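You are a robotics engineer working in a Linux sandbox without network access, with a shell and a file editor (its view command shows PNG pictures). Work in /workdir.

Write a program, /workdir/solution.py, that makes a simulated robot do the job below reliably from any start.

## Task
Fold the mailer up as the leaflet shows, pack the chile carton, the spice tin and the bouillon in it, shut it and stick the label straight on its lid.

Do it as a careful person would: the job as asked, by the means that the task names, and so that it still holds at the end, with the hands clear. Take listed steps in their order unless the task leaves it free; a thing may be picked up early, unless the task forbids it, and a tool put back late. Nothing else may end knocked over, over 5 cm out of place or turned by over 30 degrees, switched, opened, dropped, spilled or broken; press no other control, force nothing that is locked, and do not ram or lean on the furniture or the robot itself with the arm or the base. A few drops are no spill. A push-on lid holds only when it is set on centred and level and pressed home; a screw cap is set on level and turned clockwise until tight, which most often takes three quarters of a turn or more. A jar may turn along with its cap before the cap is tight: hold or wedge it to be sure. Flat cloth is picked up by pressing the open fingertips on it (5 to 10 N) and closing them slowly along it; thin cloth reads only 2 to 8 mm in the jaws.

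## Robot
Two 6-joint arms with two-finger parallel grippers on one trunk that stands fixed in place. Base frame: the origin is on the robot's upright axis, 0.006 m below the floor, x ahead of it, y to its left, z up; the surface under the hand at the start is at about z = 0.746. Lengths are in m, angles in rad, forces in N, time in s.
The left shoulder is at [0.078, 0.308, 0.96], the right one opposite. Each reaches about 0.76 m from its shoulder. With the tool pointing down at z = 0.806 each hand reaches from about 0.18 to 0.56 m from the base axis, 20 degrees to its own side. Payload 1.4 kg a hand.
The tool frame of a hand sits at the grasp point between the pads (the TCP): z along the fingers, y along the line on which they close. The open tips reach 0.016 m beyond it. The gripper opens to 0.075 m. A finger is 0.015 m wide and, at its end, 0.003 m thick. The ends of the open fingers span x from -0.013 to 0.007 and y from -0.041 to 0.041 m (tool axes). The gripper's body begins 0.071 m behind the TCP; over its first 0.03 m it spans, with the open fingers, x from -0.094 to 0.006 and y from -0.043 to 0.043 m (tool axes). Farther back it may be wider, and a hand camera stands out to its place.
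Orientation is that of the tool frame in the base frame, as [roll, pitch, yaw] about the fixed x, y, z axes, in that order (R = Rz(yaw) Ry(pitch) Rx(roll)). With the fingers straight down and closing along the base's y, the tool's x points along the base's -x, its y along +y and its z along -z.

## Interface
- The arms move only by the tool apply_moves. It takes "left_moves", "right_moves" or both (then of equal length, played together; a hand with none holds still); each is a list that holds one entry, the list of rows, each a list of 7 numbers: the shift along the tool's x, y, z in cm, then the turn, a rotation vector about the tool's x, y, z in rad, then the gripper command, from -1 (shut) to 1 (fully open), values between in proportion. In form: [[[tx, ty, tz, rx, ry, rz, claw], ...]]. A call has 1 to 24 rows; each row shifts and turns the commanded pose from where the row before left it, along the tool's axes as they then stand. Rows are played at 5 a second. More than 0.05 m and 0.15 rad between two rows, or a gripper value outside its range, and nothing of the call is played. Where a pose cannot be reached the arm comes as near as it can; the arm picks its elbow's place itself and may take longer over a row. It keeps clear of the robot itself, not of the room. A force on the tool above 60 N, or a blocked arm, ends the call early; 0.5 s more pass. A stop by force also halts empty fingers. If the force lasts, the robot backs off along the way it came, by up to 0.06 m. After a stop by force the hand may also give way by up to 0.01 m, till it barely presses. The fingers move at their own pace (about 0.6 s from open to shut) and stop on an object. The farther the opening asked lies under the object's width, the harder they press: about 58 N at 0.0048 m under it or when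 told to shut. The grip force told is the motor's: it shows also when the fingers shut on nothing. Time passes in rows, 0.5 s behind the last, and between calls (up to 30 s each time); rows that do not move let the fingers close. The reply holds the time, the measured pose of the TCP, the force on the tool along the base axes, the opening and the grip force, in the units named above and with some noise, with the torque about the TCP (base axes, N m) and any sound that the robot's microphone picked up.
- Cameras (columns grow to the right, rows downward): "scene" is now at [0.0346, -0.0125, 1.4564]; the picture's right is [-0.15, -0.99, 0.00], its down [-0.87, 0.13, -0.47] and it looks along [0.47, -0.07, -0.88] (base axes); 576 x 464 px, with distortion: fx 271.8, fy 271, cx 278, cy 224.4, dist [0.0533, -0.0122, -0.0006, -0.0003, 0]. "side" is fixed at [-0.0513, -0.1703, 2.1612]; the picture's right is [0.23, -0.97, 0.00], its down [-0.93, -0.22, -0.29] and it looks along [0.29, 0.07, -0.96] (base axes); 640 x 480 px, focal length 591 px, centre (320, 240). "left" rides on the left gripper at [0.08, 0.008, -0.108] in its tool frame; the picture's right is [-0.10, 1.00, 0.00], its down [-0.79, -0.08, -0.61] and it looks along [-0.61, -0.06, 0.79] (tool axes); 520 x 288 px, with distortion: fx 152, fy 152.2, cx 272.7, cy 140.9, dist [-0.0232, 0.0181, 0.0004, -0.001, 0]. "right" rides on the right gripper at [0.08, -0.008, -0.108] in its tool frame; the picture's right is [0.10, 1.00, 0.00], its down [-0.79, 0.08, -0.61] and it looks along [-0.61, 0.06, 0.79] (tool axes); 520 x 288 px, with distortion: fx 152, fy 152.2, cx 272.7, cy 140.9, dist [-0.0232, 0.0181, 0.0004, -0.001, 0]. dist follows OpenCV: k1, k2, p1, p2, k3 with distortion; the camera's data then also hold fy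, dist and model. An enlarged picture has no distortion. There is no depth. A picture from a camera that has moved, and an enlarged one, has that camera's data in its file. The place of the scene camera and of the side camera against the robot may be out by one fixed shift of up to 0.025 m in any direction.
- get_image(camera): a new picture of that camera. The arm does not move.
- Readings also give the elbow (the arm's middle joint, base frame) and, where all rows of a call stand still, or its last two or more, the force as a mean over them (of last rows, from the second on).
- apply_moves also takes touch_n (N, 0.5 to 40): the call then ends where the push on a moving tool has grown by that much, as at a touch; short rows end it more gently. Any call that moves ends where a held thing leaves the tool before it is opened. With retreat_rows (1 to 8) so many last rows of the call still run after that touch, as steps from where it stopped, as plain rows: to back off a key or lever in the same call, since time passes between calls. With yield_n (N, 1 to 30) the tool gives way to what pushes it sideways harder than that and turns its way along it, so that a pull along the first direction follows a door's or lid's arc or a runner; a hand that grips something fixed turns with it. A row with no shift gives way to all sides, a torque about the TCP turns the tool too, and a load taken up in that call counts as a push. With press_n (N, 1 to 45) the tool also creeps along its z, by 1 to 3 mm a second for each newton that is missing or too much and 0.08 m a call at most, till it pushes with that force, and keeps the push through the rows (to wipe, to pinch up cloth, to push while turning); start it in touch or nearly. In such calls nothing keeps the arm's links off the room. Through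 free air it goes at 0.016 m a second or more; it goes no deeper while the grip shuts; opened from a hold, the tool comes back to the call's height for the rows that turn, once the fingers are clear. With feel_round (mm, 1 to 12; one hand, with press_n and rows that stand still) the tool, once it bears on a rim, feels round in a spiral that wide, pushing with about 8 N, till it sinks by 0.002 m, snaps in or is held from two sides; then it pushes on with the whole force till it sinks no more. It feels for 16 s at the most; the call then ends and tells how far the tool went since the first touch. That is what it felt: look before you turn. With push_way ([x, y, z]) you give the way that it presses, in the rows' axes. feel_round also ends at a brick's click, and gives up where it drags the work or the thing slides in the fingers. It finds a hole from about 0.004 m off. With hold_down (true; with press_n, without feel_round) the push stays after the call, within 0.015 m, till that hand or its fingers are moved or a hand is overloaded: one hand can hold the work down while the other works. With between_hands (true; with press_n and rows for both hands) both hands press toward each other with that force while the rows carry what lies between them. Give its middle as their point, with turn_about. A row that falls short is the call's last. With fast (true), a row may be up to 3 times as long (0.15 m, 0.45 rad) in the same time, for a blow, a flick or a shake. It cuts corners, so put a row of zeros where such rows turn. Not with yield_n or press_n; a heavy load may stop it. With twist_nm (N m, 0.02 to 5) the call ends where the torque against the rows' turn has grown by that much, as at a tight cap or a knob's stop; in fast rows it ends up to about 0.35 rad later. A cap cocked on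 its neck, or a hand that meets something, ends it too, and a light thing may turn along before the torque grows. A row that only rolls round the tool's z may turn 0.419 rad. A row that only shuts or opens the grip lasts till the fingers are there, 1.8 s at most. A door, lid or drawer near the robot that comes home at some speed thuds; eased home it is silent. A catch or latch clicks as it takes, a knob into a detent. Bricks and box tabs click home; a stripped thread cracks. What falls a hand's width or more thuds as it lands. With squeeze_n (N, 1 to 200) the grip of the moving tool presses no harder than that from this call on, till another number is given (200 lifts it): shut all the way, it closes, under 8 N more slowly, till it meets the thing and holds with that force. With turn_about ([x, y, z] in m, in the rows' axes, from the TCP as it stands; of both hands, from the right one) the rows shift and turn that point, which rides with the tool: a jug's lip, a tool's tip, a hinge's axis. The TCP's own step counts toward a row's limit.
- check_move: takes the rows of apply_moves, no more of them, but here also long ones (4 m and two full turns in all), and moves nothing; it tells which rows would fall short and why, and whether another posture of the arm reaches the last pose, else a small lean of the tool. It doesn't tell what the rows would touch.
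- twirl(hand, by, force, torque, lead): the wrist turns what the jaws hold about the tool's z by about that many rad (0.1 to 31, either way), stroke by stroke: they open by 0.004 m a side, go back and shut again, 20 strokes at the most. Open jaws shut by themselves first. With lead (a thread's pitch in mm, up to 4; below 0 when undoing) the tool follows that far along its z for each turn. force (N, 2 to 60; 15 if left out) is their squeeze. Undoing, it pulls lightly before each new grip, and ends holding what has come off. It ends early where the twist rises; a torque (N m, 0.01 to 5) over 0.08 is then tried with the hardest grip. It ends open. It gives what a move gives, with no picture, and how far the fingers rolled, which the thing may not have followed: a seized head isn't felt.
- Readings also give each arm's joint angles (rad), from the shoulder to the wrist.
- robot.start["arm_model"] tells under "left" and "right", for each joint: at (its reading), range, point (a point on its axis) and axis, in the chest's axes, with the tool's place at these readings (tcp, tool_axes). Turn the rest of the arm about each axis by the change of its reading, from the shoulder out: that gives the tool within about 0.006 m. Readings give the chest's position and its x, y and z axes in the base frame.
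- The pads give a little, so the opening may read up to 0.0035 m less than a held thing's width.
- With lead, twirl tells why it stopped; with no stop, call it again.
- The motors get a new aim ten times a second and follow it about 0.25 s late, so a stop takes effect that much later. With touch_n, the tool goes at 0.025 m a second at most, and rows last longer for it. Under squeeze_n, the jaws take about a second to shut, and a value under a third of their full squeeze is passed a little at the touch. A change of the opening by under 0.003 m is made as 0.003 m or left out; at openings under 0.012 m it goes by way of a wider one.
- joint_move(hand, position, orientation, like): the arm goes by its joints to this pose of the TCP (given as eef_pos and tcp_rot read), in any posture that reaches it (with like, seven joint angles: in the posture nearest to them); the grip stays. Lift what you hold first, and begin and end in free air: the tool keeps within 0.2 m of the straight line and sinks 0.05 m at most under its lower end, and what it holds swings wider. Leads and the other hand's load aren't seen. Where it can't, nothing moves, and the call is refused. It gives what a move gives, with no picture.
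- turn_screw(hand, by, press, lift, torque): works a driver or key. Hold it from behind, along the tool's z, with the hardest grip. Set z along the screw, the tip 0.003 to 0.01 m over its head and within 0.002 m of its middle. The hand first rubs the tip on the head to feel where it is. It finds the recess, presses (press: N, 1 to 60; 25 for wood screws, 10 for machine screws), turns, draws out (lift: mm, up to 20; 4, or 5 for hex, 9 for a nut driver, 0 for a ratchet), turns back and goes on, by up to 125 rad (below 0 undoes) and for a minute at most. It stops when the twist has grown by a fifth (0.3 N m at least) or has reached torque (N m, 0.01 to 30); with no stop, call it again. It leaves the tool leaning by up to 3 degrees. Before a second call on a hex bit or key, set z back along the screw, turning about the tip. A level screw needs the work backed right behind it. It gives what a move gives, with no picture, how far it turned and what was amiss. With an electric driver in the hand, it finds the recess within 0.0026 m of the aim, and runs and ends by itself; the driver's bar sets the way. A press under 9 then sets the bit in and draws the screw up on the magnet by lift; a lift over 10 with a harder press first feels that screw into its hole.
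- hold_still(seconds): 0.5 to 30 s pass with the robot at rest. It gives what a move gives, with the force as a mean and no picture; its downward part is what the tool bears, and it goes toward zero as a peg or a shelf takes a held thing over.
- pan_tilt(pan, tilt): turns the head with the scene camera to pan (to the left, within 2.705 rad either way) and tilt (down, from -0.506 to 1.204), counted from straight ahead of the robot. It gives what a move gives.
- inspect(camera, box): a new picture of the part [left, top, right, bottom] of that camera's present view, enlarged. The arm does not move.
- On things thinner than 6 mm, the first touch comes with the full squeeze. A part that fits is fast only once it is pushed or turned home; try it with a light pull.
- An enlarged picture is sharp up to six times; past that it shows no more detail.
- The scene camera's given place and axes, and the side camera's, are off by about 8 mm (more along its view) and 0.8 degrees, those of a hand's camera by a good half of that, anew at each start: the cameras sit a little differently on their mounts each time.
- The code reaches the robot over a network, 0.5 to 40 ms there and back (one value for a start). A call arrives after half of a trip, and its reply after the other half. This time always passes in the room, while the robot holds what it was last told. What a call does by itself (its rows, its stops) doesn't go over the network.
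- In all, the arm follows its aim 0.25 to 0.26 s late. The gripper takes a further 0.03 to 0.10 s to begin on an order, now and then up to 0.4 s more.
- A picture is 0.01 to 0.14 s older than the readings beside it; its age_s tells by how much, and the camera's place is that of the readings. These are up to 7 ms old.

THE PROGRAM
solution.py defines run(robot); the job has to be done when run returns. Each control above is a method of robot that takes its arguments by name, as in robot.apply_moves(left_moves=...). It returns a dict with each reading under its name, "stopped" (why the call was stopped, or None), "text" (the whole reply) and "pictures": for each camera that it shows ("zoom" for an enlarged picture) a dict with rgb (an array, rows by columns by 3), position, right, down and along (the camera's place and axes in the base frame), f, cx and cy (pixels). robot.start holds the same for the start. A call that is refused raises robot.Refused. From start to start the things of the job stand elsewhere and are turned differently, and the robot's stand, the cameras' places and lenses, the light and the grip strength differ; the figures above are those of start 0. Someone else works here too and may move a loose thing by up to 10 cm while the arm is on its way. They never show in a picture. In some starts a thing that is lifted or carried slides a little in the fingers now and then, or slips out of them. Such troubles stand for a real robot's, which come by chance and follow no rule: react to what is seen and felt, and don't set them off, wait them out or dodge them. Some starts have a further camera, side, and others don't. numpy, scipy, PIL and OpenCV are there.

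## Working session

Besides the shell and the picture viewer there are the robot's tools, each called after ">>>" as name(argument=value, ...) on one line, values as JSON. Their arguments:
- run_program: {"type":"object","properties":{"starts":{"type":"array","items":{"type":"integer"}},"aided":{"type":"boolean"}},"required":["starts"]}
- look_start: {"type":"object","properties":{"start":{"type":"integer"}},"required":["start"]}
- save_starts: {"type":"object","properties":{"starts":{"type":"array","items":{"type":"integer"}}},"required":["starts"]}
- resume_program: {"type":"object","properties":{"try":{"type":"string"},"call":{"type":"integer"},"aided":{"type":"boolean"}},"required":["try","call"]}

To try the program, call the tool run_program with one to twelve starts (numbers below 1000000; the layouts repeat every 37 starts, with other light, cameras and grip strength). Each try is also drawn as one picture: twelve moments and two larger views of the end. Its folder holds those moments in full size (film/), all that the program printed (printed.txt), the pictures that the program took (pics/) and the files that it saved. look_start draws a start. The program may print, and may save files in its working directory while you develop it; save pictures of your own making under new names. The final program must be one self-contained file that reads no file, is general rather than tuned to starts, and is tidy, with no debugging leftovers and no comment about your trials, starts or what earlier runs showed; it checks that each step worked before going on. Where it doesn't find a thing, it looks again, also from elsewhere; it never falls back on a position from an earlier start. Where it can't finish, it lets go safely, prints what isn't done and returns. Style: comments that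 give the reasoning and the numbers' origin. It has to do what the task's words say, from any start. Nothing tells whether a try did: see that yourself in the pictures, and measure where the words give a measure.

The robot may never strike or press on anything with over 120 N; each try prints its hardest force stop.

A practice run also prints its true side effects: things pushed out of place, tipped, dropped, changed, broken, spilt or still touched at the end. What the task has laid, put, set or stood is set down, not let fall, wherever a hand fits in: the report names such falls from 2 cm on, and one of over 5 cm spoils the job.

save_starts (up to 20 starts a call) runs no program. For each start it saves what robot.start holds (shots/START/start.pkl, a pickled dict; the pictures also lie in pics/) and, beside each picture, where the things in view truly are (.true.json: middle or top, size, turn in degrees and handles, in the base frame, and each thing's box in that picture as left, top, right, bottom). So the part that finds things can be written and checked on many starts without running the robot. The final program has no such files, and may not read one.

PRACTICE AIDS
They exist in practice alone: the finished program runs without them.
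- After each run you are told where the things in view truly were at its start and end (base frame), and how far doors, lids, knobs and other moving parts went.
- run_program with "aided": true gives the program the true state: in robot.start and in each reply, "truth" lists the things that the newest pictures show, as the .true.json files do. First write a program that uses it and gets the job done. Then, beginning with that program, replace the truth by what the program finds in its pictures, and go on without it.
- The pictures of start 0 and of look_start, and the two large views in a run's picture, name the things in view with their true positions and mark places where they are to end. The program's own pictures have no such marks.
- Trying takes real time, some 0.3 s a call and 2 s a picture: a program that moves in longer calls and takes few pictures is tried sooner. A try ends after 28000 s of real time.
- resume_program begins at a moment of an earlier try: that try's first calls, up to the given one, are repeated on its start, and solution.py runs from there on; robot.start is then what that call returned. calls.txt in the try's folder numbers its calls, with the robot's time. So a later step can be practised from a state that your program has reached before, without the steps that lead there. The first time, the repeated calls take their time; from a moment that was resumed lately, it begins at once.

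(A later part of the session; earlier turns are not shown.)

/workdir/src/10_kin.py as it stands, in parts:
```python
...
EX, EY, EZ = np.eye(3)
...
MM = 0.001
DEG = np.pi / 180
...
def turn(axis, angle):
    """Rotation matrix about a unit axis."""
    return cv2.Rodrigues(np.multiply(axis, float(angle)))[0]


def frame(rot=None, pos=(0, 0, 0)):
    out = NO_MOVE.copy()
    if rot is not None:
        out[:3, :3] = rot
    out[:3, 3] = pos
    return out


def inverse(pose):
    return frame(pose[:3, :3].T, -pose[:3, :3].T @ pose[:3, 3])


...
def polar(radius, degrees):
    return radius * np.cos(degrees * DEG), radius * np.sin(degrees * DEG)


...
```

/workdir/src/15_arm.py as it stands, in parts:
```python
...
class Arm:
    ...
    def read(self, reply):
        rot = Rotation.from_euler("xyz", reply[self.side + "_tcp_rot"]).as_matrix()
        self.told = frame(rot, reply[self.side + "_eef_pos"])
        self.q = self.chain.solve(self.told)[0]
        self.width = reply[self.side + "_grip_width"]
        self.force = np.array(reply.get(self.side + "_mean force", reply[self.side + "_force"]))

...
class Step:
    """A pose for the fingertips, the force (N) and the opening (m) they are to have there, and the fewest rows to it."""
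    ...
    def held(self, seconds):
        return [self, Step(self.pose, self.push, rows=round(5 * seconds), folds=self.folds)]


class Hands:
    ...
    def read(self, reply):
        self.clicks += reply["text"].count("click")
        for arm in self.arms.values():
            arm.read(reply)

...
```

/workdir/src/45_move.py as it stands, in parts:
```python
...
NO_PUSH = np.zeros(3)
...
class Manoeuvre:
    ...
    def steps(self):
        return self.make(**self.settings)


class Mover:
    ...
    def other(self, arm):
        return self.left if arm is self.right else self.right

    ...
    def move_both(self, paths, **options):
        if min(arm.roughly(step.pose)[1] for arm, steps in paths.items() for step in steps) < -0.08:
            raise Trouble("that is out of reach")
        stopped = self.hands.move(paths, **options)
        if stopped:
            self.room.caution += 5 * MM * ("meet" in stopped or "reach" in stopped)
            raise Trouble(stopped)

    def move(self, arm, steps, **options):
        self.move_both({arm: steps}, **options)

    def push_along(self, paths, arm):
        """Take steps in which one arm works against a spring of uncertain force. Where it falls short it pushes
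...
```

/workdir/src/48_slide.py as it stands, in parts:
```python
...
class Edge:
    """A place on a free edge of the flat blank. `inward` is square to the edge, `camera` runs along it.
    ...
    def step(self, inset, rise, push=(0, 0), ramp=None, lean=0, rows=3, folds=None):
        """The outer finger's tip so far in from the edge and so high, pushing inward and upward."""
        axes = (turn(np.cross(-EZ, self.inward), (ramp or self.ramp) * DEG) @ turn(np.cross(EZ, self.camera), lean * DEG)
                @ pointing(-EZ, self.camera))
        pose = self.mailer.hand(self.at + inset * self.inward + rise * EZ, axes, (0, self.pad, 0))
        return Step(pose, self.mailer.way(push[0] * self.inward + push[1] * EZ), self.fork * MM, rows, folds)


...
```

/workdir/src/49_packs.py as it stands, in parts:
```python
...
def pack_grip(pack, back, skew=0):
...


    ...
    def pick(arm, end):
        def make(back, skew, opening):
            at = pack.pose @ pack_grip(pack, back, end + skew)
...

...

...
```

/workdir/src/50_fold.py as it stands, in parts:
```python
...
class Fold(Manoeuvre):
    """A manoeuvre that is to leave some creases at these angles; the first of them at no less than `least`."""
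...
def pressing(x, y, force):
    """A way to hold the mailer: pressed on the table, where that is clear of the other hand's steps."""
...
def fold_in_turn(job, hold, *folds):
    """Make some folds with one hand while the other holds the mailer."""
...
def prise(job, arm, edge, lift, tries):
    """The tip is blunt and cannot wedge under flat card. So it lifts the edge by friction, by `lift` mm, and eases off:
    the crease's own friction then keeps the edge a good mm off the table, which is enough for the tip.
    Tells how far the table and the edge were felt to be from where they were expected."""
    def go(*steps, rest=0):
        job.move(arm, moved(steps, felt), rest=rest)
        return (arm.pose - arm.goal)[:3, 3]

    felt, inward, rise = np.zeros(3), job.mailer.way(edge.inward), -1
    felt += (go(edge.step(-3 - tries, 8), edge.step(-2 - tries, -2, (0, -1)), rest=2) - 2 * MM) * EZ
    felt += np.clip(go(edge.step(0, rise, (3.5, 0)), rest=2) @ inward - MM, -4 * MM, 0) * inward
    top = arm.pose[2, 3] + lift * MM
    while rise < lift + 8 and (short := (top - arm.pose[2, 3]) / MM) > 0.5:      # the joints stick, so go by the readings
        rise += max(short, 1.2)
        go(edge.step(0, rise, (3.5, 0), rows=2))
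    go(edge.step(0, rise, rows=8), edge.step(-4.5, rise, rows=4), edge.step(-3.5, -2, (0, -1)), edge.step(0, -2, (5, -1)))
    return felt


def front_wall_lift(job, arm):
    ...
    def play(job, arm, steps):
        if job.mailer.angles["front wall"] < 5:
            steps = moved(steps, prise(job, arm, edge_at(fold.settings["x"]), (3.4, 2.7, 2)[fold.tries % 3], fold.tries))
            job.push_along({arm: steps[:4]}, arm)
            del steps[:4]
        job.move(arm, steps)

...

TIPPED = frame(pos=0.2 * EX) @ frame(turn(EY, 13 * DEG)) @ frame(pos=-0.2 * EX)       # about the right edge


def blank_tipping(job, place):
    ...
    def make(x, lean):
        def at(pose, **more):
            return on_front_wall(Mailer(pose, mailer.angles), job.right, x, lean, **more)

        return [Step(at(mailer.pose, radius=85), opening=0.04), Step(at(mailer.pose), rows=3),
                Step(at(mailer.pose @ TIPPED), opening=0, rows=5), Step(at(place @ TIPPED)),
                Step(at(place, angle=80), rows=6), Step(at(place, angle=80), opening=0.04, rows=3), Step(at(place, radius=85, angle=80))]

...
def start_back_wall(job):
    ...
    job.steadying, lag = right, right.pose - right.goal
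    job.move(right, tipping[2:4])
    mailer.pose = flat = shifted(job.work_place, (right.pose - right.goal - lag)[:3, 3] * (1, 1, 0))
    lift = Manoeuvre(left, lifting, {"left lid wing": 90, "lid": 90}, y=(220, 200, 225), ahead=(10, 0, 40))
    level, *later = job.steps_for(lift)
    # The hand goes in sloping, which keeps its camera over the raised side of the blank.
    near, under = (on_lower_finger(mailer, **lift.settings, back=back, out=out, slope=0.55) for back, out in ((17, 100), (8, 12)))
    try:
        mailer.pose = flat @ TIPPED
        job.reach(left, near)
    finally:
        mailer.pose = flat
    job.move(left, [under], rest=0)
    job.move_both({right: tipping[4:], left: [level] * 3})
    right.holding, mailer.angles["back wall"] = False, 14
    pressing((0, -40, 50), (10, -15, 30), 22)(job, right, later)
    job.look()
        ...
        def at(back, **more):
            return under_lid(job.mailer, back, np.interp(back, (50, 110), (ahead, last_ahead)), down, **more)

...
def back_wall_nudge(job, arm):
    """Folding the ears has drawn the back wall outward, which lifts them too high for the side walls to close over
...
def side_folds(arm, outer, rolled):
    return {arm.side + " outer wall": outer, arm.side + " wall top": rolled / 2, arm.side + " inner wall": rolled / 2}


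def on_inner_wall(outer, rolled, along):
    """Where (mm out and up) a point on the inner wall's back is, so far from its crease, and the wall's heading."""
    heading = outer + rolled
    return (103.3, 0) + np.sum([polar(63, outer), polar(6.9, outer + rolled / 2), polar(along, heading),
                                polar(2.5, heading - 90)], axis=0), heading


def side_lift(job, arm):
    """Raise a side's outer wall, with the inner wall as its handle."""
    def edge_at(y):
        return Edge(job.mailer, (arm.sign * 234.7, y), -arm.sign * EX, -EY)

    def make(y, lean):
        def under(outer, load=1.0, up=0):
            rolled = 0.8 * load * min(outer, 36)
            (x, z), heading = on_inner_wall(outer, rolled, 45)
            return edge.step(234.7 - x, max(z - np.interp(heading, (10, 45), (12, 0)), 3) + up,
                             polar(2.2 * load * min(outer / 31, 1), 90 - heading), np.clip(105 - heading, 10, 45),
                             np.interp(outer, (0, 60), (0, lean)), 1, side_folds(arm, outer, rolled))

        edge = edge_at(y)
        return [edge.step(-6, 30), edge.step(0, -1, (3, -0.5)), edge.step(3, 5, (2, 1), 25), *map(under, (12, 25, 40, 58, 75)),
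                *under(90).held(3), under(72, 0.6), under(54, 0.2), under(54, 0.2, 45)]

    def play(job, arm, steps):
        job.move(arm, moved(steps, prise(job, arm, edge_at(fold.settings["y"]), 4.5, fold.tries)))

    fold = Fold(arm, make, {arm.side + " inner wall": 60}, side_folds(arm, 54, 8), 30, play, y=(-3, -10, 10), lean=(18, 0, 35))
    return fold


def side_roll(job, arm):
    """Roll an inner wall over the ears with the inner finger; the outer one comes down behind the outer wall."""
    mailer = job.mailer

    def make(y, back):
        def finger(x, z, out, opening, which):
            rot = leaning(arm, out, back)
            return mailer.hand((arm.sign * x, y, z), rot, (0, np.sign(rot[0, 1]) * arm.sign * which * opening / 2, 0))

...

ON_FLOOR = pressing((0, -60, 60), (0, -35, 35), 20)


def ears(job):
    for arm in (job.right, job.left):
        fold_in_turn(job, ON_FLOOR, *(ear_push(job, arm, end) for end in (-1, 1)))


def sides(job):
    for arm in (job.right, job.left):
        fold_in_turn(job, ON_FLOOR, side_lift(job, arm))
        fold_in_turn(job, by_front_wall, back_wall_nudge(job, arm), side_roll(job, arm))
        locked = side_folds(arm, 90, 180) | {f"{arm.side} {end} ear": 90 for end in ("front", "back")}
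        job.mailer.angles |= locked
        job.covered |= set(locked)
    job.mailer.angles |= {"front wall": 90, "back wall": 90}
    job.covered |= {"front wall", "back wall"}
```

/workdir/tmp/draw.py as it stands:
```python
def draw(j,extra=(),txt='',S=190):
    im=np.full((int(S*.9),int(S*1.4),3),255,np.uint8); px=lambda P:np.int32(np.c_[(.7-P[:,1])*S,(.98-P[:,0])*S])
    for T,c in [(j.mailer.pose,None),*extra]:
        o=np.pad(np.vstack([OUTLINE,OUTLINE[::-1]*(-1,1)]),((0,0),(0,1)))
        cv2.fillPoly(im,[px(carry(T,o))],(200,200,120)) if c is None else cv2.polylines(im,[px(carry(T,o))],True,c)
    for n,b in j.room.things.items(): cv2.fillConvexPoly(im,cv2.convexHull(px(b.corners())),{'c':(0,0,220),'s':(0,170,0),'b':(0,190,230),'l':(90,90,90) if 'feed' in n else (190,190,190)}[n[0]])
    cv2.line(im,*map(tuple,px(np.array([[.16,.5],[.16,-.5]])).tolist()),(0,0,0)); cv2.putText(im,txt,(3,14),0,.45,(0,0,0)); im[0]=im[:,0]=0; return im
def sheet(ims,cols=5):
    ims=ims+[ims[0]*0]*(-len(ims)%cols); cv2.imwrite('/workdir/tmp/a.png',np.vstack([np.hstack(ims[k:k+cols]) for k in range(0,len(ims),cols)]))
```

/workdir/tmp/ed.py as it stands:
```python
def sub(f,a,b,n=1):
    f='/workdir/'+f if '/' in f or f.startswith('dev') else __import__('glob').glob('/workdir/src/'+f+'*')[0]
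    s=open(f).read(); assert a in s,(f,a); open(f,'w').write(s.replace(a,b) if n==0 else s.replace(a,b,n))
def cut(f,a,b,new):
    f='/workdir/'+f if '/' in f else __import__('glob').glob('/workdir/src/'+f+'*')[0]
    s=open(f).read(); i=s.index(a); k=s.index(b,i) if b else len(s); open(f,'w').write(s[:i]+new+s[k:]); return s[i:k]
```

```bash
cd /workdir && cat dev.py exp/full.py; cat dry; cat sm lq pr | head -40
```

```text
# ---------------------------------------------------------------- dev helpers
import pickle, os, time, sys, io, traceback
from PIL import Image
cv2.setNumThreads(1)
np.set_printoptions(precision=4, suppress=True, linewidth=170)
class D:
    job=None; T0=None; M0=None; k=0; out=None; truth={}; seen={}; dry=False; use_truth=False; quiet=False; keep=True; t0=time.process_time()
def say(*a,loud=False):
    t=' '.join(' '.join(str(x) for x in a).split())
    if D.dry or loud: print(t)
    if not D.dry:
        D.out=D.out or open('log.txt','w'); D.out.write(t+'\n'); D.out.flush()
def extra(r): return [l for l in r['text'].split('\n') if l and not l.startswith(('time:','left_','right_','chest ','head pan','stops so far')) and 'joints allow' not in l]
class Rec:
    def __init__(s, robot, n=0):
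        s.r = robot; s.start = robot.start; s.Refused = robot.Refused; s.n = n; s.last = robot.start; s.note(s.start)
    def note(s,r):
        if 'time' in r: s.time=r['time']
        for t in r.get('truth',()): D.truth[t['name']]=t|{'n':s.n}
    def __getattr__(s, name):
        def f(**k):
            try: r = getattr(s.r, name)(**k)
            except s.Refused as e: say('!! refused',s.n,name,e); raise
            if name=='check_move': return r
            s.n += 1; s.last = r; s.note(r); e=extra(r)
            if e and name not in ('get_image','inspect','pan_tilt'): say('!!',s.n,where(),*e)
            return r
        return f
def where():
    f=sys._getframe(1)
    while f and ('job' not in f.f_locals or f.f_code.co_name[0]=='<'): f=f.f_back
    return f.f_code.co_name if f else ''
SHORT={'front wall':'F','back wall':'B','lid':'lid','tuck flap':'tuck'}
for _s in SIDES:
    for _a,_b in (('front ear','fe'),('back ear','be'),('outer wall','o'),('wall top','t'),('inner wall','i'),('lid wing','w')): SHORT[_s+' '+_a]=_s[0].upper()+_b
def read_pose(r,s): return frame(Rotation.from_euler('xyz',r[s+'_tcp_rot']).as_matrix(), r[s+'_eef_pos'])
def ints(v,k=1): return ','.join(str(int(round(x*k))) for x in v)
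def changed(k,v):
    if isinstance(v,str) and D.seen.get(k)==v or not isinstance(v,str) and abs(D.seen.get(k,0)-v)<(1 if abs(v)<4 else 2.5): return False
    D.seen[k]=v; return True
def tru():
    t=D.truth; out=[]
    for n in ('mailer',*PACKS,'label','label feeder'):
        if n in t:
            m=t[n]; M=f"{n.split()[-1][:3].upper()}{ints(m['centre'],1000)}/{m['yaw']:.0f}/{m['tilt']}"
            if changed(n,M): out.append(M)
    return ' '.join(out+[f"{b}{t['mailer '+a]['now']:.{int(abs(t['mailer '+a]['now'])<4)}f}" for a,b in SHORT.items() if 'mailer '+a in t and changed(b,t['mailer '+a]['now'])])
def TM():
    t=D.truth; c=np.array(t['mailer']['centre']); a=[t['mailer']['yaw']*DEG]
    for n,o in (('right outer wall',0),('left outer wall',np.pi),('back wall',-np.pi/2),('front wall',np.pi/2)):
        if t.get('mailer '+n,{}).get('n')==t['mailer']['n']: d=t['mailer '+n]['pivot']-c; a.append(a[0]+wrap(np.arctan2(d[1],d[0])+o-a[0]))
    return frame(turn(EZ,np.mean(a)),c)
def true_pose(n):
    t=D.truth[n]; return D.M0@inverse(D.T0)@(TM() if n=='mailer' else frame(turn(EZ,t['yaw']*DEG),t['centre']))
def show(tag,arms):
    j=D.job; M=j.mailer.pose; f=lambda T:carry(inverse(M),T[:3,3])*1000; r=j.hands.robot
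    say(r.n,tag,*[f"{a.side[0]}{ints(f(a.goal))} e{ints(f(a.pose)-f(a.goal))} f{ints(a.force@M[:3,:3])}"+(f" w{a.width*1000:.1f}/{r.last[a.side+'_grip_force']:.0f}" if a.width>.001 and r.last.get(a.side+'_grip_force',0)>1.5 else '') for a in arms],'|',tru())
def save_pic(rgb,name=None):
    im=np.ascontiguousarray(rgb); n=D.job.hands.robot.n; cv2.putText(im,str(n),(5,25),0,.8,(255,255,0),2); D.k+=1; Image.fromarray(im).save(name or f's{D.k:02d}.png')
def snap(arm=None,at=(0,20,30),w=260):
    j=D.job; v=j.eyes.view(arm,None if arm and w==260 else carry(j.mailer.pose,np.array(at)*MM)+w*MM*BALL); save_pic(np.uint8(np.clip(v.rgb*220,0,255)))
def hook(owner,name):
    def deco(f):
        old=getattr(owner,name) if owner else globals()[name]; g=lambda *a,**k:f(old,*a,**k)
        setattr(owner,name,g) if owner else globals().__setitem__(name,g)
    return deco
@hook(Hands,'move')
def _(old,s,paths,**k):
    st=old(s,paths,**k)
    if not D.dry and (st or not k.get('by_joints')): show(where(),paths)
    elif not D.dry and (t:=tru()): say(s.robot.n,where(),'travel |',t)
    return st
@hook(Mover,'plan')
def _(old,s,m,beside=None):
    t=time.process_time(); c=old(s,m,beside)
    if m.free and c>8 and (D.dry or not D.quiet): say('plan',m.arm.side[0],getattr(m.make,'func',m.make).__qualname__.replace('.<locals>.make',''),' '.join(f'{k}={v:.2g}' if abs(v)<1 else f'{k}={v:.0f}' for k,v in m.settings.items()),'|',*[f'{SHORT.get(k,k)}:{v:.0f}' for k,v in s.strains(m.arm,m.steps(),m.touch,beside).items() if v>1],f'({time.process_time()-t:.0f}s)')
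    return c
@hook(Mover,'easiest')
def _(old,s,ms):
    D.quiet=True; c,m=old(s,ms); D.quiet=False
    if not D.dry and c>5: say('easiest',m.arm.side[0],getattr(m.make,'func',m.make).__qualname__.split('.')[0],ints(m.settings.values()),*[f'{SHORT.get(k,k)}:{v:.0f}' for k,v in s.strains(m.arm,m.steps(),m.touch).items() if v>1])
    return c,m
@hook(None,'choose_work_place')
def _(old,*a): T=old(*a); t=ints(place_of(T)*(100,100,1/DEG)); changed('place',t) and say('place',t); return T
_print=print
def print(*a,**k):
    if not D.dry and str(a[0]).strip() and sys._getframe(1).f_code.co_name!='say': say('>>',*a)
    _print(*a,**k)
@hook(Mover,'clear_way')
def _(old,s,arm,pose,o):
    w=old(s,arm,pose,o); S=s.way_strains(arm,[arm.aim,*w,arm.roughly(pose)[0]],o)
    if S.max()>max(S[0],S[-1])+5 or S.max()>30: say('travel strain',where(),arm.side[0],ints([S[0],S.max(),S[-1]]))
    return w
D.lags={}
@hook(Mover,'travel')
def _(old,s,arm,*a,**k):
    old(s,arm,*a,**k)
    if k.get('rest',0)>=2 and not D.dry: D.lags.setdefault(arm.side,[]).append((arm.chain.solve(arm.command)[0]-arm.q,arm.way,arm.q,arm.weight_torques(arm.q))); pickle.dump(D.lags,open('lags.pkl','wb'))
@hook(Job,'recheck')
def _(old,s,name,camera=None,*a,**k):
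    ok=old(s,name,camera,*a,**k); e=''
    if ok and name in D.truth and D.M0 is not None: T=s.room.things[name].pose; G=inverse(true_pose(name))@T; e=f'err {ints(G[:3,3],1000)}/{wrap(place_of(G)[2]/DEG,180):.0f}'
    if not D.dry: say(s.hands.robot.n,'recheck',name,camera and camera.side,ok,f'{D.match:.2f}',e)
    return ok
@hook(None,'likeness')
def _(old,*a): D.match=old(*a); return D.match
@hook(None,'seek_leaflet')
def _(old,*a): r=old(*a); say('leaflet',f'{r[0]:.2f}',ints(r[1].pose[:3,3],1000)); return r
@hook(None,'fit_errors')
def _(old,shots,*a):
    M=old(shots,*a); say('calibrated on',len(shots),'shots')
    if 'mailer' in D.truth: D.M0,D.T0=M,TM(); say('gauge',ints(place_of(inverse(D.T0)@M)*(1000,1000,1/DEG)),round((M-D.T0)[2,3]*1000))
    return M
@hook(None,'fit_mailer')
def _(old,views,mailer,creases,unsure):
    t=time.process_time(); match,seen=old(views,mailer,creases,unsure); n=D.job.hands.robot.n; e=[]; true=None
    if D.M0 is not None and D.job.room.slack==0 and D.truth['mailer']['n']>n-len(views):
        true=Mailer(true_pose('mailer'),{k:D.truth['mailer '+k]['now'] for k in SHORT if 'mailer '+k in D.truth}); g=place_of(inverse(true.pose)@seen.pose)*(1000,1000,1/DEG)
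        if np.abs(g*(1,1,3)).max()>1.5: e.append(f'{g[0]:.1f},{g[1]:.1f}/{g[2]:.1f}')
        tot=lambda m,k:m.angles[k]+m.angles[k.replace('inner wall','wall top')]*('inner' in k)
        e+=[f'{SHORT[k]}{tot(true,k):.0f}{tot(seen,k)-tot(true,k):+.0f}' for k in creases if abs(tot(seen,k)-tot(true,k))>(2 if 'wall' in k else 4)]
    if e or match<.93: say(n,'look',f'{match:.2f}',*e)
    if true is None: say(n,'seen',f'{match:.2f}',ints(place_of(seen.pose)*(1000,1000,1/DEG)),*[f'{SHORT[k]}{seen.angles[k]:.0f}' for k in creases if changed('s'+k,seen.angles[k])])
    if D.keep:
        d=[dict(view.__dict__,rgb=cv2.imencode('.png',np.uint8(np.round(view.rgb*(view.white+1))))[1],open=cv2.imencode('.png',np.uint8(view.open*255))[1]) for view in views]
        pickle.dump((d,mailer.__dict__,creases,unsure,true and true.__dict__),open(f'look{n:03d}.pkl','wb'))
    if D.use_truth and true:
        for k in SIDES: true.angles[k+' wall top']=true.angles[k+' inner wall']=(true.angles[k+' wall top']+true.angles[k+' inner wall'])/2
        return 1,true
    return match,seen
class _P(pickle.Pickler):
    def persistent_id(s,o):
        if isinstance(o,Rec): return 'robot'
        if isinstance(o,type) and globals().get(o.__name__) is o and o is not Rotation: return o.__name__
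def checkpoint(name):
    j=D.job; r=j.hands.robot
    for v in j.eyes.whole.values(): v.rgb=v.open=None
    if not D.dry: _P(open(name+'.pkl','wb')).dump((j,r.n,D.M0,D.T0,D.truth))
    say(f'== {name} call {r.n} t{r.time:.0f} cpu{time.process_time()-D.t0:.0f}')
def begin(robot,path=None):
    r=Rec(robot)
    if not path: D.job=Job(r); return D.job
    u=pickle.Unpickler(open('/workdir/runs/'+path+'.pkl','rb')); u.persistent_load=lambda k:r if k=='robot' else globals()[k]
    D.job,r.n,D.M0,D.T0,t=u.load(); D.truth=t|D.truth; D.job.__dict__.setdefault('seen_angles',dict(D.job.mailer.angles)); D.job.__dict__.setdefault('hiding',[grid_mm((-85,85),(-50,55),(0,22))]*('packing' in path or 'lid_flaps' in path)); return D.job
def phases(job,*fs):
    try:
        for f in fs: f(job); checkpoint(f.__name__)
    except Exception: say('FAIL',repr(sys.exc_info()[1]),*[f'{f.name}:{f.lineno}' for f in traceback.extract_tb(sys.exc_info()[2]) if f.name[0] not in '_<'][-5:])
    try: snap()
    except Exception: pass
    print(' '*3000)
def sync(j):
    j.mailer.pose=true_pose('mailer'); j.mailer.angles|={k:D.truth['mailer '+k]['now'] for k in SHORT if 'mailer '+k in D.truth}; j.seen_angles=dict(j.mailer.angles)
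def jump(robot,path,n):
    j=begin(robot,path); j.hands.robot.n=n; j.hands.robot.note(robot.start); j.hands.read(robot.start)
    for a in (j.left,j.right): a.claw=claw_for(a.width); j.hands.restate(a)
    for c in (None,j.left,j.right): j.eyes.view(c)
    sync(j)
    for k in PACKS: j.room.things[k]=Block(true_pose(k),PACKS[k])
    if j.work_place is None: j.work_place=j.mailer.pose
    return j
def A(k): return D.truth['mailer '+k]['now']
@hook(None,'label_offset')
def _(old,j):
    r=old(j); say('label offset',None if r is None else ints(r*(1000,1000,1/DEG))); return r
def run(robot):
    phases(begin(robot), *STAGES.values())
#!/bin/bash
# ./dry "list of layouts" "[phases]" : offline dry run on two cores
python3 tmp/dry.py "list($1)[0::2]" "$2" > tmp/d0.txt 2>&1 & python3 tmp/dry.py "list($1)[1::2]" "$2" > tmp/d1.txt 2>&1; wait; cat tmp/d0.txt tmp/d1.txt | sort -n -s -k1,1 | cut -c1-${W:-250}
#!/bin/bash
# ./sm [run]: one summary paragraph for each start of the newest run
r=${1:-$(ls -d runs/* | tail -1 | sed 's/runs.//;s/_.*//')}
for d in runs/${r}_*; do echo "## $d: $(grep "^==\|^>>\|^FAIL\|^place\|^easiest\|strain\|^!!" $d/log.txt | sed 's/^== \([a-z_]*\) call \([0-9]*\).*/[\1 \2]/;s/While trying to //;s/the commanded pose is now the measured one//;s/travel strain/T/' | cut -c1-${W:-130} | uniq | tr '\n' ';' | cut -c1-${N:-1500})"; done
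#!/bin/bash
# as lg, without empty travels and the packs
W=400 ./lg "$@" | sed 's/ \(CAR\|TIN\|BOU\)[-0-9,\/]*//g' | grep -v "travel |\s*$" | cut -c1-${W:-150}
#!/usr/bin/env python3
# ./pr RUN : one line for each prise
import sys,glob,re
for f in sorted(glob.glob(f'/workdir/runs/{sys.argv[1]}_*/log.txt')):
    o=[]
    for l in open(f):
        m=re.match(r'(\d+) (\w+) ([lr])(-?\d+),(-?\d+),(-?\d+) e(-?\d+),(-?\d+),(-?\d+) f(-?\d+),(-?\d+),(-?\d+)',l)
        if not m: continue
        g=m.groups(); v=list(map(int,g[3:])); ang=''.join(re.findall(r' (?:F|[LR]o)(-?[\d.]+)',l))
        if g[1]=='go':
            front=abs(v[0])<100
            if not o: o=[f.split('start')[1][:-8]+'@'+g[0],'F' if front else g[2]]
            o.append(f"{v[2]+v[5]}/{v[4] if front else v[3]*(1 if g[2]=='l' else -1)}"+(f'[{ang}]' if ang else ''))
        elif o and g[1]=='play': o.append(f'P{ang}' if ang else '.')
        elif o: print(*o); o=[]
```

```bash
cd /workdir && ./pr 072 | grep " F " | cut -c1-170; W=120 ./lq 11 100 190 | grep "play\|>>\|go " | head -50
```

```text
1@151 F 3/-4 4/1 3/2 4/2 7/2[1.9] 4/2 . P6 P18 . P22 P55
11@131 F 4/-3 4/1 4/2 7/2[2.0] 4/2 . P8 P20 . P23 P49
13@214 F 3/-1 4/0 4/2 6/2[2.7] 4/1[1.1] . P7 P21 . P25 P49 P86
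2@154 F 2/-2 2/-3 4/6 5/5 3/-1 . P7 P0.0
2@178 F 2/-3 3/2 4/3 4/3 5/3[1.1] 3/-4 . P7 P20 . P32 P76
3@163 F 3/-2 4/2 5/2 5/2 6/2[1.5] 7/2 4/2 . P6 P16 P19 . P64
4@176 F 3/-4 4/1 4/1 5/1[1.1] 6/1[2.1] 4/2[1.1] . P8 P20 P22 . P48 P86
5@149 F 2/-2 3/3 4/3 5/3[2.2] 6/3 7/3[3.3] 3/3[0.9] . P8 P21 . P39 P87
7@190 F 3/-2 4/2 4/2 4/2[1.0] 7/2[2.7] 3/2[1.1] . P9 P22 . . P40 P87
8@184 F 2/-3 2/-1 5/4[1.2] 3/3 . P9 P21 . P34 . . P85
9@151 F 3/-4 4/2 5/3 6/3[1.3] 8/3[2.9] 4/3[1.2] . P8 P20 . P35 P82
131 go r29,-114,1 e1,-3,3 f0,-1,6 |
132 go r29,-111,3 e1,1,1 f2,-5,1 |
133 go r29,-111,5 e1,2,-1 f-1,-2,-2 w37.4/2 |
134 go r29,-111,8 e1,2,-1 f-1,-3,-2 w37.4/2 | F2.0
135 go r29,-111,2 e1,2,2 f2,-5,2 w37.4/2 |
136 play r29,-111,8 e2,1,1 f-1,-3,0 w37.4/2 |
137 play r29,-109,19 e2,0,-2 f0,-6,-4 w37.8/2 | MAI407,5,747/-88/0 F8
138 play r29,-101,32 e4,-3,-4 f0,-6,-5 w37.8/3 | MAI408,5,747/-87/0 F20
139 play r29,-101,32 e4,-2,-1 f1,-7,-5 w37.8/4 |
140 play r29,-101,32 e4,-2,0 f0,-6,-4 w37.8/3 | MAI408,4,747/-87/0 F23
141 play r29,-90,43 e1,11,9 f-2,-5,-2 w37.4/2 | MAI413,4,747/-87/0 F49
>> While trying to fold the front wall: the right fingers have slipped off.
163 play r29,-76,50 e-1,-2,0 f0,0,1 | F85 Lfe-6 Rfe-6
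```

```bash
cd /workdir && cat tmp/ed.py && cat > tmp/e1.py <<'EOF'
exec(open('tmp/ed.py').read())
sub('50','''    felt += np.clip(go(edge.step(0, rise, (3.5, 0)), rest=2) @ inward - MM, -4 * MM, 0) * inward
''','''    go(edge.step(0, rise, (3.5, 0)), rest=2)
''')
sub('50','''        go(edge.step(0, rise, (3.5, 0), rows=2))
''','''        lag = go(edge.step(0, rise, (3.5, 0), rows=2))
    felt += np.clip(lag @ inward - 2 * MM, -4 * MM, 2 * MM) * inward
''')
sub('50','''            job.push_along({arm: steps[:4]}, arm)
            del steps[:4]
''','''            job.push_along({arm: steps[:3]}, arm)
            del steps[:3]
''')
sub('50','''TIPPED = frame(pos=0.2 * EX) @ frame(turn(EY, 13 * DEG)) @ frame(pos=-0.2 * EX)       # about the right edge
''','''def tipped(pose, degrees):
    """A pose of the blank with its left side raised about its right edge; below 0, the other way round."""
    edge = np.sign(degrees) * 0.2 * EX
    return pose @ frame(pos=edge) @ frame(turn(EY, degrees * DEG)) @ frame(pos=-edge)
''')
sub('50','Step(at(mailer.pose @ TIPPED), opening=0, rows=5), Step(at(place @ TIPPED)),','Step(at(tipped(mailer.pose, 13)), opening=0, rows=5), Step(at(tipped(place, 13))),')
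sub('50','mailer.pose = flat @ TIPPED','mailer.pose = tipped(flat, 13)')
cut('50','def side_lift(job, arm):','def side_roll(job, arm):','''def side_lift(job, arm):
    """Raise a side's outer wall, with the inner wall as its handle. The hand that holds the front wall
    tips the blank a little, to let the fingers in under the edge."""
    def make(y, lean):
        def under(outer, load=1.0, up=0):
            rolled = 0.8 * load * min(outer, 36)
            (x, z), heading = on_inner_wall(outer, rolled, 45)
            return edge.step(233 - x, max(z - np.interp(heading, (10, 45), (12, 0)), 3) + up,
                             polar(2.2 * load * min(outer / 31, 1), 90 - heading), np.clip(105 - heading, 10, 45),
                             np.interp(outer, (0, 60), (0, lean)), 1, side_folds(arm, outer, rolled))

        edge = Edge(job.mailer, (arm.sign * 234.7, y), -arm.sign * EX, -EY, fork=0, ramp=45)
        return [edge.step(-16, 30), edge.step(-14, 8), edge.step(16, 8), *map(under, (12, 25, 40, 58, 75)),
                *under(90).held(3), under(72, 0.6), under(54, 0.2), under(54, 0.2, 45)]

    def play(job, arm, steps):
        holder, pose = job.other(arm), job.mailer.pose
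        down, up = Step(holder.goal, holder.push, rows=4), tipped(pose, -6 * arm.sign) @ inverse(pose) @ holder.goal
        job.move_both({holder: [Step(down.pose, NO_PUSH, rows=3), Step(up, rows=4), Step(up)], arm: steps[:1] * 3})
        job.move(arm, steps[1:2])
        job.move_both({holder: [down], arm: steps[2:3]})
        job.move(arm, steps[3:])

    return Fold(arm, make, {arm.side + " inner wall": 60}, side_folds(arm, 54, 8), 30, play, y=(-3, -25, 10), lean=(18, 0, 35))


''')
sub('50','''        fold_in_turn(job, ON_FLOOR, side_lift(job, arm))
        fold_in_turn(job, by_front_wall, back_wall_nudge(job, arm), side_roll(job, arm))
''','''        fold_in_turn(job, by_front_wall, side_lift(job, arm), back_wall_nudge(job, arm), side_roll(job, arm))
''')
sub('50','''ON_FLOOR = pressing((0, -60, 60), (0, -35, 35), 20)


''','')
sub('50','fold_in_turn(job, ON_FLOOR, *(ear_push','fold_in_turn(job, pressing((0, -60, 60), (0, -35, 35), 20), *(ear_push')
EOF
python3 tmp/e1.py; grep -n "TIPPED\|ON_FLOOR\|partial" src/*.py; cat tmp/dry.py
```

```text
def sub(f,a,b,n=1):
    f='/workdir/'+f if '/' in f or f.startswith('dev') else __import__('glob').glob('/workdir/src/'+f+'*')[0]
    s=open(f).read(); assert a in s,(f,a); open(f,'w').write(s.replace(a,b) if n==0 else s.replace(a,b,n))
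def cut(f,a,b,new):
    f='/workdir/'+f if '/' in f else __import__('glob').glob('/workdir/src/'+f+'*')[0]
    s=open(f).read(); i=s.index(a); k=s.index(b,i) if b else len(s); open(f,'w').write(s[:i]+new+s[k:]); return s[i:k]
src/10_kin.py:3:from functools import partial
exec(open('/workdir/tmp/hdr.py').read()); exec(open('tmp/draw.py').read())
OUT=[]
def say(*a,**k):
    t=' '.join(' '.join(map(str,a)).split())
    if not t.startswith('plan'): OUT.append(t.replace('travel strain','T'))
print_=print
def print(*a): OUT.append(' '.join(map(str,a)))
def rep(s,m,beside):
    W=s.strains(m.arm,m.steps(),m.touch,beside)
    if sum(W.values())>13: say(getattr(m.make,'func',m.make).__qualname__.split('.')[0],m.arm.side[0],*[f'{SHORT.get(k,k)}:{v:.0f}' for k,v in W.items() if v>3])
@hook(Mover,'steps_for')
def _(old,s,m,beside=None): st=old(s,m,beside); rep(s,m,beside); return st
@hook(Mover,'easiest')
def _(old,s,ms):
    c,m=old(s,ms)
    if 'pack_pick' not in getattr(m.make,'func',m.make).__qualname__: rep(s,m,None)
    if 'label_tr' in getattr(m.make,'func',m.make).__qualname__: say('L',m.arm.side[0],ints(m.settings.values()))
    return c,m
@hook(Mover,'grip')
def _(old,s,arm,force):
    old(s,arm,force); near=[k for k in PACKS if k in s.room.things and s.room.things[k].distance(arm.goal[:3,3])<.005]
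    if near: arm.width=PACKS[near[0]][1]
@hook(None,'set_aside')
def _(old,j,n,k): old(j,n,k); say('aside',n[0],ints(j.room.things[n].pose[:2,3],100))
@hook(Mover,'perform')
def _(old,s,m):
    old(s,m)
    if 'shove' in getattr(m.make,'func',m.make).__qualname__: st=m.steps(); b=s.room.things[next(iter(m.touch))]; b.pose=shifted(b.pose,(st[2].pose-st[1].pose)[:3,3]*.7); say('SHOVE')
@hook(None,'slide_blank')
def _(old,j,g): old(j,g); say('slide',ints(g[j.left][0].at[:2]),'>',ints(place_of(j.mailer.pose)*(100,100,1/DEG)))
@hook(None,"insist")
def _(old,j,what,done,act,creases=(),tries=3):
    for _ in range(tries):
        if done(): return
        act(); j.withdraw(j.left,j.right)
    if not done(): raise Trouble(what)
@hook(None,'bring_label')
def _(old,j): old(j); j.labelled=np.zeros(3)
def label_offset(j): return getattr(j,'labelled',None)
def boxed(j):
    j.mailer.angles|=BOX; j.work_place=j.mailer.pose=choose_work_place(j,work_area(j.mailer)); say('at',ints(place_of(j.mailer.pose)*(100,100,1/DEG)))
def packed(j):
    boxed(j); [j.room.things.pop(k) for k in PACKS]
def shut(j):
    packed(j); j.mailer.angles|={'lid':91,'tuck flap':90,'left lid wing':90,'right lid wing':90}
ims=[]
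for n in eval(sys.argv[1]):
    t=time.time(); j=fake(None,n=n); OUT.clear(); D.seen.clear(); T=j.mailer.pose
    try:
        for f in eval(sys.argv[2]): f(j)
    except Trouble as e: OUT.append('FAIL '+str(e)+' @'+'/'.join(f.name for f in traceback.extract_tb(e.__traceback__) if f.name[0] not in '_<')[-70:])
    print_(n,'; '.join(dict.fromkeys(OUT)),f'{time.time()-t:.0f}s',flush=True); ims.append(draw(j,[(T,(255,0,0))],str(n),150))
if len(sys.argv)>3: sheet(ims,6)
```

```bash
cd /workdir && sed -i '/^from functools import partial$/d' src/10_kin.py && head -16 src/10_kin.py && time ./dry "[0,2,3,5,8,13]" "[front_wall,back_wall,ears,sides,packing]"
```

```text
from contextlib import contextmanager, suppress
from functools import lru_cache
from itertools import product

import cv2
import numpy as np
from scipy.optimize import least_squares
from scipy.spatial.transform import Rotation

SIDES = ("left", "right")
EX, EY, EZ = np.eye(3)
NO_MOVE = np.eye(4)
MM = 0.001
DEG = np.pi / 180


Traceback (most recent call last):
  File "/workdir/tmp/dry.py", line 50, in <module>
    for f in eval(sys.argv[2]): f(j)
                                ~^^^
  File "/workdir/tmp/dry.py", line 35, in _
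    act(); j.withdraw(j.left,j.right)
    ~~~^^
  File "/workdir/tmp/dry.py", line 35, in _
    act(); j.withdraw(j.left,j.right)
    ~~~^^
  File "/workdir/tmp/dry.py", line 24, in _
    def _(old,j,n,k): old(j,n,k); say('aside',n[0],ints(j.room.things[n].pose[:2,3],100))
                      ~~~^^^^^^^
TypeError: pack_grip() got an unexpected keyword argument 'opening'
Traceback (most recent call last):
  File "/workdir/tmp/dry.py", line 50, in <module>
    for f in eval(sys.argv[2]): f(j)
                                ~^^^
  File "/workdir/tmp/dry.py", line 35, in _
    act(); j.withdraw(j.left,j.right)
    ~~~^^
  File "/workdir/tmp/dry.py", line 35, in _
    act(); j.withdraw(j.left,j.right)
    ~~~^^
  File "/workdir/tmp/dry.py", line 24, in _
    def _(old,j,n,k): old(j,n,k); say('aside',n[0],ints(j.room.things[n].pose[:2,3],100))
                      ~~~^^^^^^^
TypeError: pack_grip() got an unexpected keyword argument 'opening'
real	0m2.276s
user	0m4.049s
sys	0m0.102s
```

```bash
cd /workdir && cat src/49_packs.py
```

```text
# -------------------------------------------------------- handling the packs

def pack_grip(pack, back, skew=0):
    """The hand's pose in a pack's frame: it leans back along the pack, with the fingertips 6 mm over the table."""
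    return frame(turn(EZ, skew * DEG) @ turn(EY, back * DEG) @ pointing(-EZ, EX), (0, 0, 6 * MM - pack.half[2]))


def pack_pick(job, name, back, skew):
    """The easiest way to pick up a pack, with the fingers up to `skew` degrees askew: its strain and the manoeuvre."""
    pack = job.room.things[name]

    def pick(arm, end):
        def make(back, skew, opening):
            at = pack.pose @ pack_grip(pack, back, end + skew)
            return [Step(shifted(at, 0.045 * EZ), opening=opening), Step(at, rows=4), Step(shifted(at, 0.025 * EZ), rows=3)]

        return Manoeuvre(arm, make, {name: 40}, back=back, skew=(0, -skew, skew), opening=(0.075, 2 * pack.half[1] + 0.016, 0.075))

    return job.easiest(pick(arm, end) for arm in (job.left, job.right) for end in (0, 180))


@contextmanager
def picked_up(job, name, pick):
    """Take a pack, and give the hand's pose against it. After trouble on the way it is put back, if it is still held."""
    arm, pack = pick.arm, job.room.things[name]
    above, at, lifted = pick.steps()
    job.travel(arm, above.pose, above.opening, rest=2)
    job.hands.settle(arm, within=1.5 * MM)
    if job.has_moved(name, arm):
        raise Trouble(f"the {name} has moved")
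    job.move(arm, [at])
    job.grip(arm, 15)
    if abs(arm.width - 2 * pack.half[1]) > 0.008:
        raise Trouble(f"the fingers have missed the {name}")
    del job.room.things[name]
    try:
        job.move(arm, [lifted])
        arm.load = carry(inverse(at.pose) @ pack.pose, np.sign(BALL) * (pack.half + 6 * MM))
        yield pack_grip(pack, **pick.settings)
    except Trouble:
        job.hands.move({arm: Step(arm.goal, rows=5)})
        if arm.claw == -1 and arm.width > 0.035 and arm.pose[2, 3] > at.pose[2, 3] + 0.01:
            job.travel(arm, above.pose)
            job.move(arm, [at])
        raise
    finally:
        arm.load = NO_LOAD


def bare_table(job, arm):
    """A test for points: do all lie on bare table? That is as pale as it is round the mailer; the floor is darker."""
    def test(points):
        return np.any([view.sample(view.project(points)[None], light) > 0.8 for view, light in seen], axis=0).all()

    seen = []
    for view in (job.eyes.view(), job.eyes.view(arm)):
        light = soft(view.rgb.min(-1)) * view.open
        around = view.sample(view.project(carry(job.mailer.pose, EDGE_POINTS + 0.03 * EDGE_NORMALS))[None], light)
        seen.append((view, light / max(np.percentile(around, 80), 0.75)))
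    return test


def is_handy(job, arm, name, pose):
    return sum(job.strains(arm, [Step(shifted(pose, 0.045 * EZ), opening=0.075), Step(pose)], {name: 200}).values()) < 4


def free_spots(job, name, arm, keep_out):
    """Poses on the table for a pack from which an arm can pack it, the nearest first."""
    pack, is_bare = job.room.things[name], bare_table(job, arm)
    others = np.vstack([keep_out, *(carry(thing.pose, np.sign(BALL) * (thing.half + 0.02))
                                    for other, thing in job.room.things.items() if other != name)]) * (1, 1, 0)
    places = [(*(arm.chain.points[0, :2] + polar(reach, heading)), (heading + 180 + askew) * DEG)
              for heading, reach, askew in product(range(-60, 61, 5), np.arange(0.28, 0.57, 0.02), (0, -30, 30))]
    for place in sorted(places, key=lambda place: np.linalg.norm(place[:2] - pack.pose[:2, 3])):
        spot = Block(on_table(*place, job.room.table + pack.half[2]), 2 * pack.half)
        if (spot.distance(others + spot.pose[2, 3] * EZ).min() > 0.022 and is_bare(carry(spot.pose, CUBE[::2] * pack.half))
                and is_handy(job, arm, name, spot.pose @ pack_grip(pack, 29))):
            yield spot.pose


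def shove(job, name):
    """Push a pack that no hand can take toward the middle of a hand's reach, with the shut fingers."""
    pack = job.room.things[name]

    def push(arm):
        radial = (pack.pose[:3, 3] - arm.chain.points[0]) * (1, 1, 0)
        wanted = 0.38 * unit(unit(radial) + 0.5 * EX) - radial
        # Pushed square on the middle of a side, it goes straight.
        way, half = max(((sign * pack.pose[:3, i], pack.half[i]) for i in (0, 1) for sign in (1, -1)), key=lambda side: side[0] @ wanted)

        def make(gap, out, back, spin):
            rot, behind = turn(EZ, -np.pi / 2) @ leaning(arm, out, back, spin), pack.pose[:3, 3] - half * way + (0.009 - pack.half[2]) * EZ
            return [Step(frame(rot, behind + along * way + up * EZ), None, 0, rows) for along, up, rows in (
                (-gap, 0.04, 1), (-gap, 0, 4), (0.06, 0, 12), (0.04, 0.04, 3))]

        return Manoeuvre(arm, make, {name: 200}, gap=(0.03, 0.01, 0.03), out=(0, -60, 60), back=(0, -50, 62), spin=(0, -120, 120))

    job.perform(job.easiest(push(arm) for arm in (job.left, job.right))[1])


def set_aside(job, name, keep_out):
    """Move a pack to where it is clear of some points and handy for packing; or at least toward that."""
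    pack = job.room.things[name]
    strain, pick = pack_pick(job, name, (15, -30, 45), 10)
    if strain > 12:
        return shove(job, name)
    arm, grip = pick.arm, pack_grip(pack, **pick.settings)
    ways = (spot @ frame(turn(EZ, end)) @ grip for spot in free_spots(job, name, arm, keep_out) for end in (0, np.pi))
    down = next((pose for pose in ways if is_handy(job, arm, name, pose)), None)
    if down is None:
        raise Trouble(f"there is no free place for the {name}")
    with picked_up(job, name, pick):
        job.travel(arm, shifted(down, 0.025 * EZ))
        job.move(arm, [Step(shifted(down, -MM * EZ), rows=5)])
    job.room.things[name] = Block(down @ inverse(grip), 2 * pack.half)
    job.withdraw(arm)


# Where each pack is to lie (mm along the mailer's x): side by side, a fingertip apart, and 10 mm clear of where
# the lid's wings come down.
PACK_PLACES = {"chile carton": -53, "spice tin": 2, "bouillon": 56}


def pack_lowering(job, arm, name, size, grip):
    def make(lean):
        def at(x, z):
            """The fingers are thick at the height of the rim: beside a wall they lean away from it."""
            tilt = -np.sign(x) * lean * DEG
            middle = (x * MM, 3 * MM, z * MM + (CARD + size[2] + size[1] * abs(tilt)) / 2)
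            return job.mailer.pose @ frame(turn(EY, tilt) @ turn(EZ, -np.pi / 2), middle) @ grip

        x = PACK_PLACES[name]
        aside = 9 * (abs(x) < 20)
        return [Step(at(0.5 * x + aside, 80)), Step(at(0.9 * x + aside, 30)), Step(at(x + aside, 3), rows=3),
                Step(at(x, -1), rows=3), Step(at(x, -1), opening=size[1] + 0.005, rows=3),
                Step(at(0.9 * x, 24), rows=3), Step(at(0.5 * x, 90))]

    return Manoeuvre(arm, make, dict.fromkeys(PACKS, 60), lean=(0, 0, 16))


def put_in(job, name):
    # The hand leans back, or the fingers' slanting edge would meet the open lid.
    strain, pick = pack_pick(job, name, (29, 26, 46), 6)
    if strain > 12:
        return set_aside(job, name, around(job.mailer.corners(), 0.04))
    arm, size = pick.arm, 2 * job.room.things[name].half
    with picked_up(job, name, pick) as grip:
        job.travel(arm, job.steps_for(pack_lowering(job, arm, name, size, grip))[0].pose, rest=2)
        job.look()
        # It may have slid between the fingers on the way.
        match, held = fit_pack(job.eyes.view(arm), name, Block(arm.pose @ inverse(grip), size), free=(0, 4))
        if match > 0.7:
            grip = shifted(grip, -(grip @ inverse(arm.pose) @ held)[0, 3] * EX)
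        steps = job.steps_for(pack_lowering(job, arm, name, size, grip))
        job.move(arm, steps[:2])
        job.hands.settle(arm, within=1.5 * MM)
        job.move(arm, steps[2:4])
    job.move(arm, steps[4:5])
    arm.holding, job.room.things[name] = False, Block(steps[3].pose @ inverse(grip), size)
    job.room.things[name].pose[:3, :3] = turn(EZ, place_of(job.mailer.pose)[2] - np.pi / 2)
    job.move(arm, steps[5:], rest=0)


def is_packed(job, name):
    """Whether a pack lies on the floor, clear of the lid's wings and of its tuck flap."""
    job.find(name)
    x, y, _ = carry(inverse(job.mailer.pose), job.room.things[name].corners()).T / MM
    return np.abs(x).max() < 88 and -62 < y.min() and y.max() < 68 and abs(x.mean() - PACK_PLACES[name]) < 15


def packing(job):
    making_room(job)
    for name in PACKS:
        insist(job, f"pack the {name}", lambda: is_packed(job, name), lambda: put_in(job, name), tries=7)
    job.hiding = [carry(inverse(job.mailer.pose), job.room.things.pop(name).corners(3 * MM)) for name in PACKS]
```

```bash
cd /workdir && cat > tmp/e1.py <<'EOF'
exec(open('tmp/ed.py').read())
f='src/49_packs.py'
sub(f,"yield pack_grip(pack, **pick.settings)",'yield pack_grip(pack, pick.settings["back"], pick.settings["skew"])')
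sub(f,"pick.arm, pack_grip(pack, **pick.settings)",'pick.arm, pack_grip(pack, pick.settings["back"], pick.settings["skew"])')
EOF
python3 tmp/e1.py;  time ./dry "[0,2,3,5,8,13]" "[front_wall,back_wall,ears,sides,packing]"
```

```text
0 place 41,6,-88; aside c 61,40; aside s 47,37; slide -162,86 > 41,6,-88; back_wall_push l chile carton:7 spice tin:9; T attempt l 0,56,56; side_lift r label feeder:17; place 41,0,-88; pack_lowering l lid:13 tuck:13 Lw:4; T put_in l 0,31,31; pack_low
2 place 41,10,-88; aside c 52,42; slide -235,12 > 41,10,-88; back_wall_push l chile carton:12; T attempt l 0,52,52; ear_push r Rw:15 Rbe:6; side_lift r label feeder:9 leaflet:6; place 41,7,-88; pack_lowering l lid:13 tuck:13 Lw:4; T put_in l 0,31,31;
3 place 41,0,-88; aside s 52,30; slide -235,-12 > 41,0,-88; FAIL that is out of reach @back_wall/start_back_wall/move/move_both 5s
5 place 41,4,-88; aside s 50,34; slide -162,86 > 41,4,-88; place 41,3,-88; T attempt l 0,42,42; side_lift r label feeder:29; by_front_wall l tuck:11; place 41,0,-88; aside c 34,25; pack_lowering l lid:13 tuck:13 Lw:4; T put_in l 0,31,31; pack_lowerin
8 place 41,16,-88; aside c 51,46; aside s 37,48; slide -162,86 > 33,14,-89; slide -235,-12 > 41,16,-88; back_wall_push l chile carton:18 reach:8; T attempt l 0,58,58; place 41,10,-88; side_lift r label feeder:26; place 41,6,-88; pack_lowering l lid:1
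13 place 41,0,-88; aside c 34,30; aside s 56,30; slide -235,-12 > 41,0,-88; place 41,-2,-88; FAIL that is out of reach @back_wall/start_back_wall/move/move_both 6s
real	2m59.628s
user	5m53.519s
sys	0m0.160s
```

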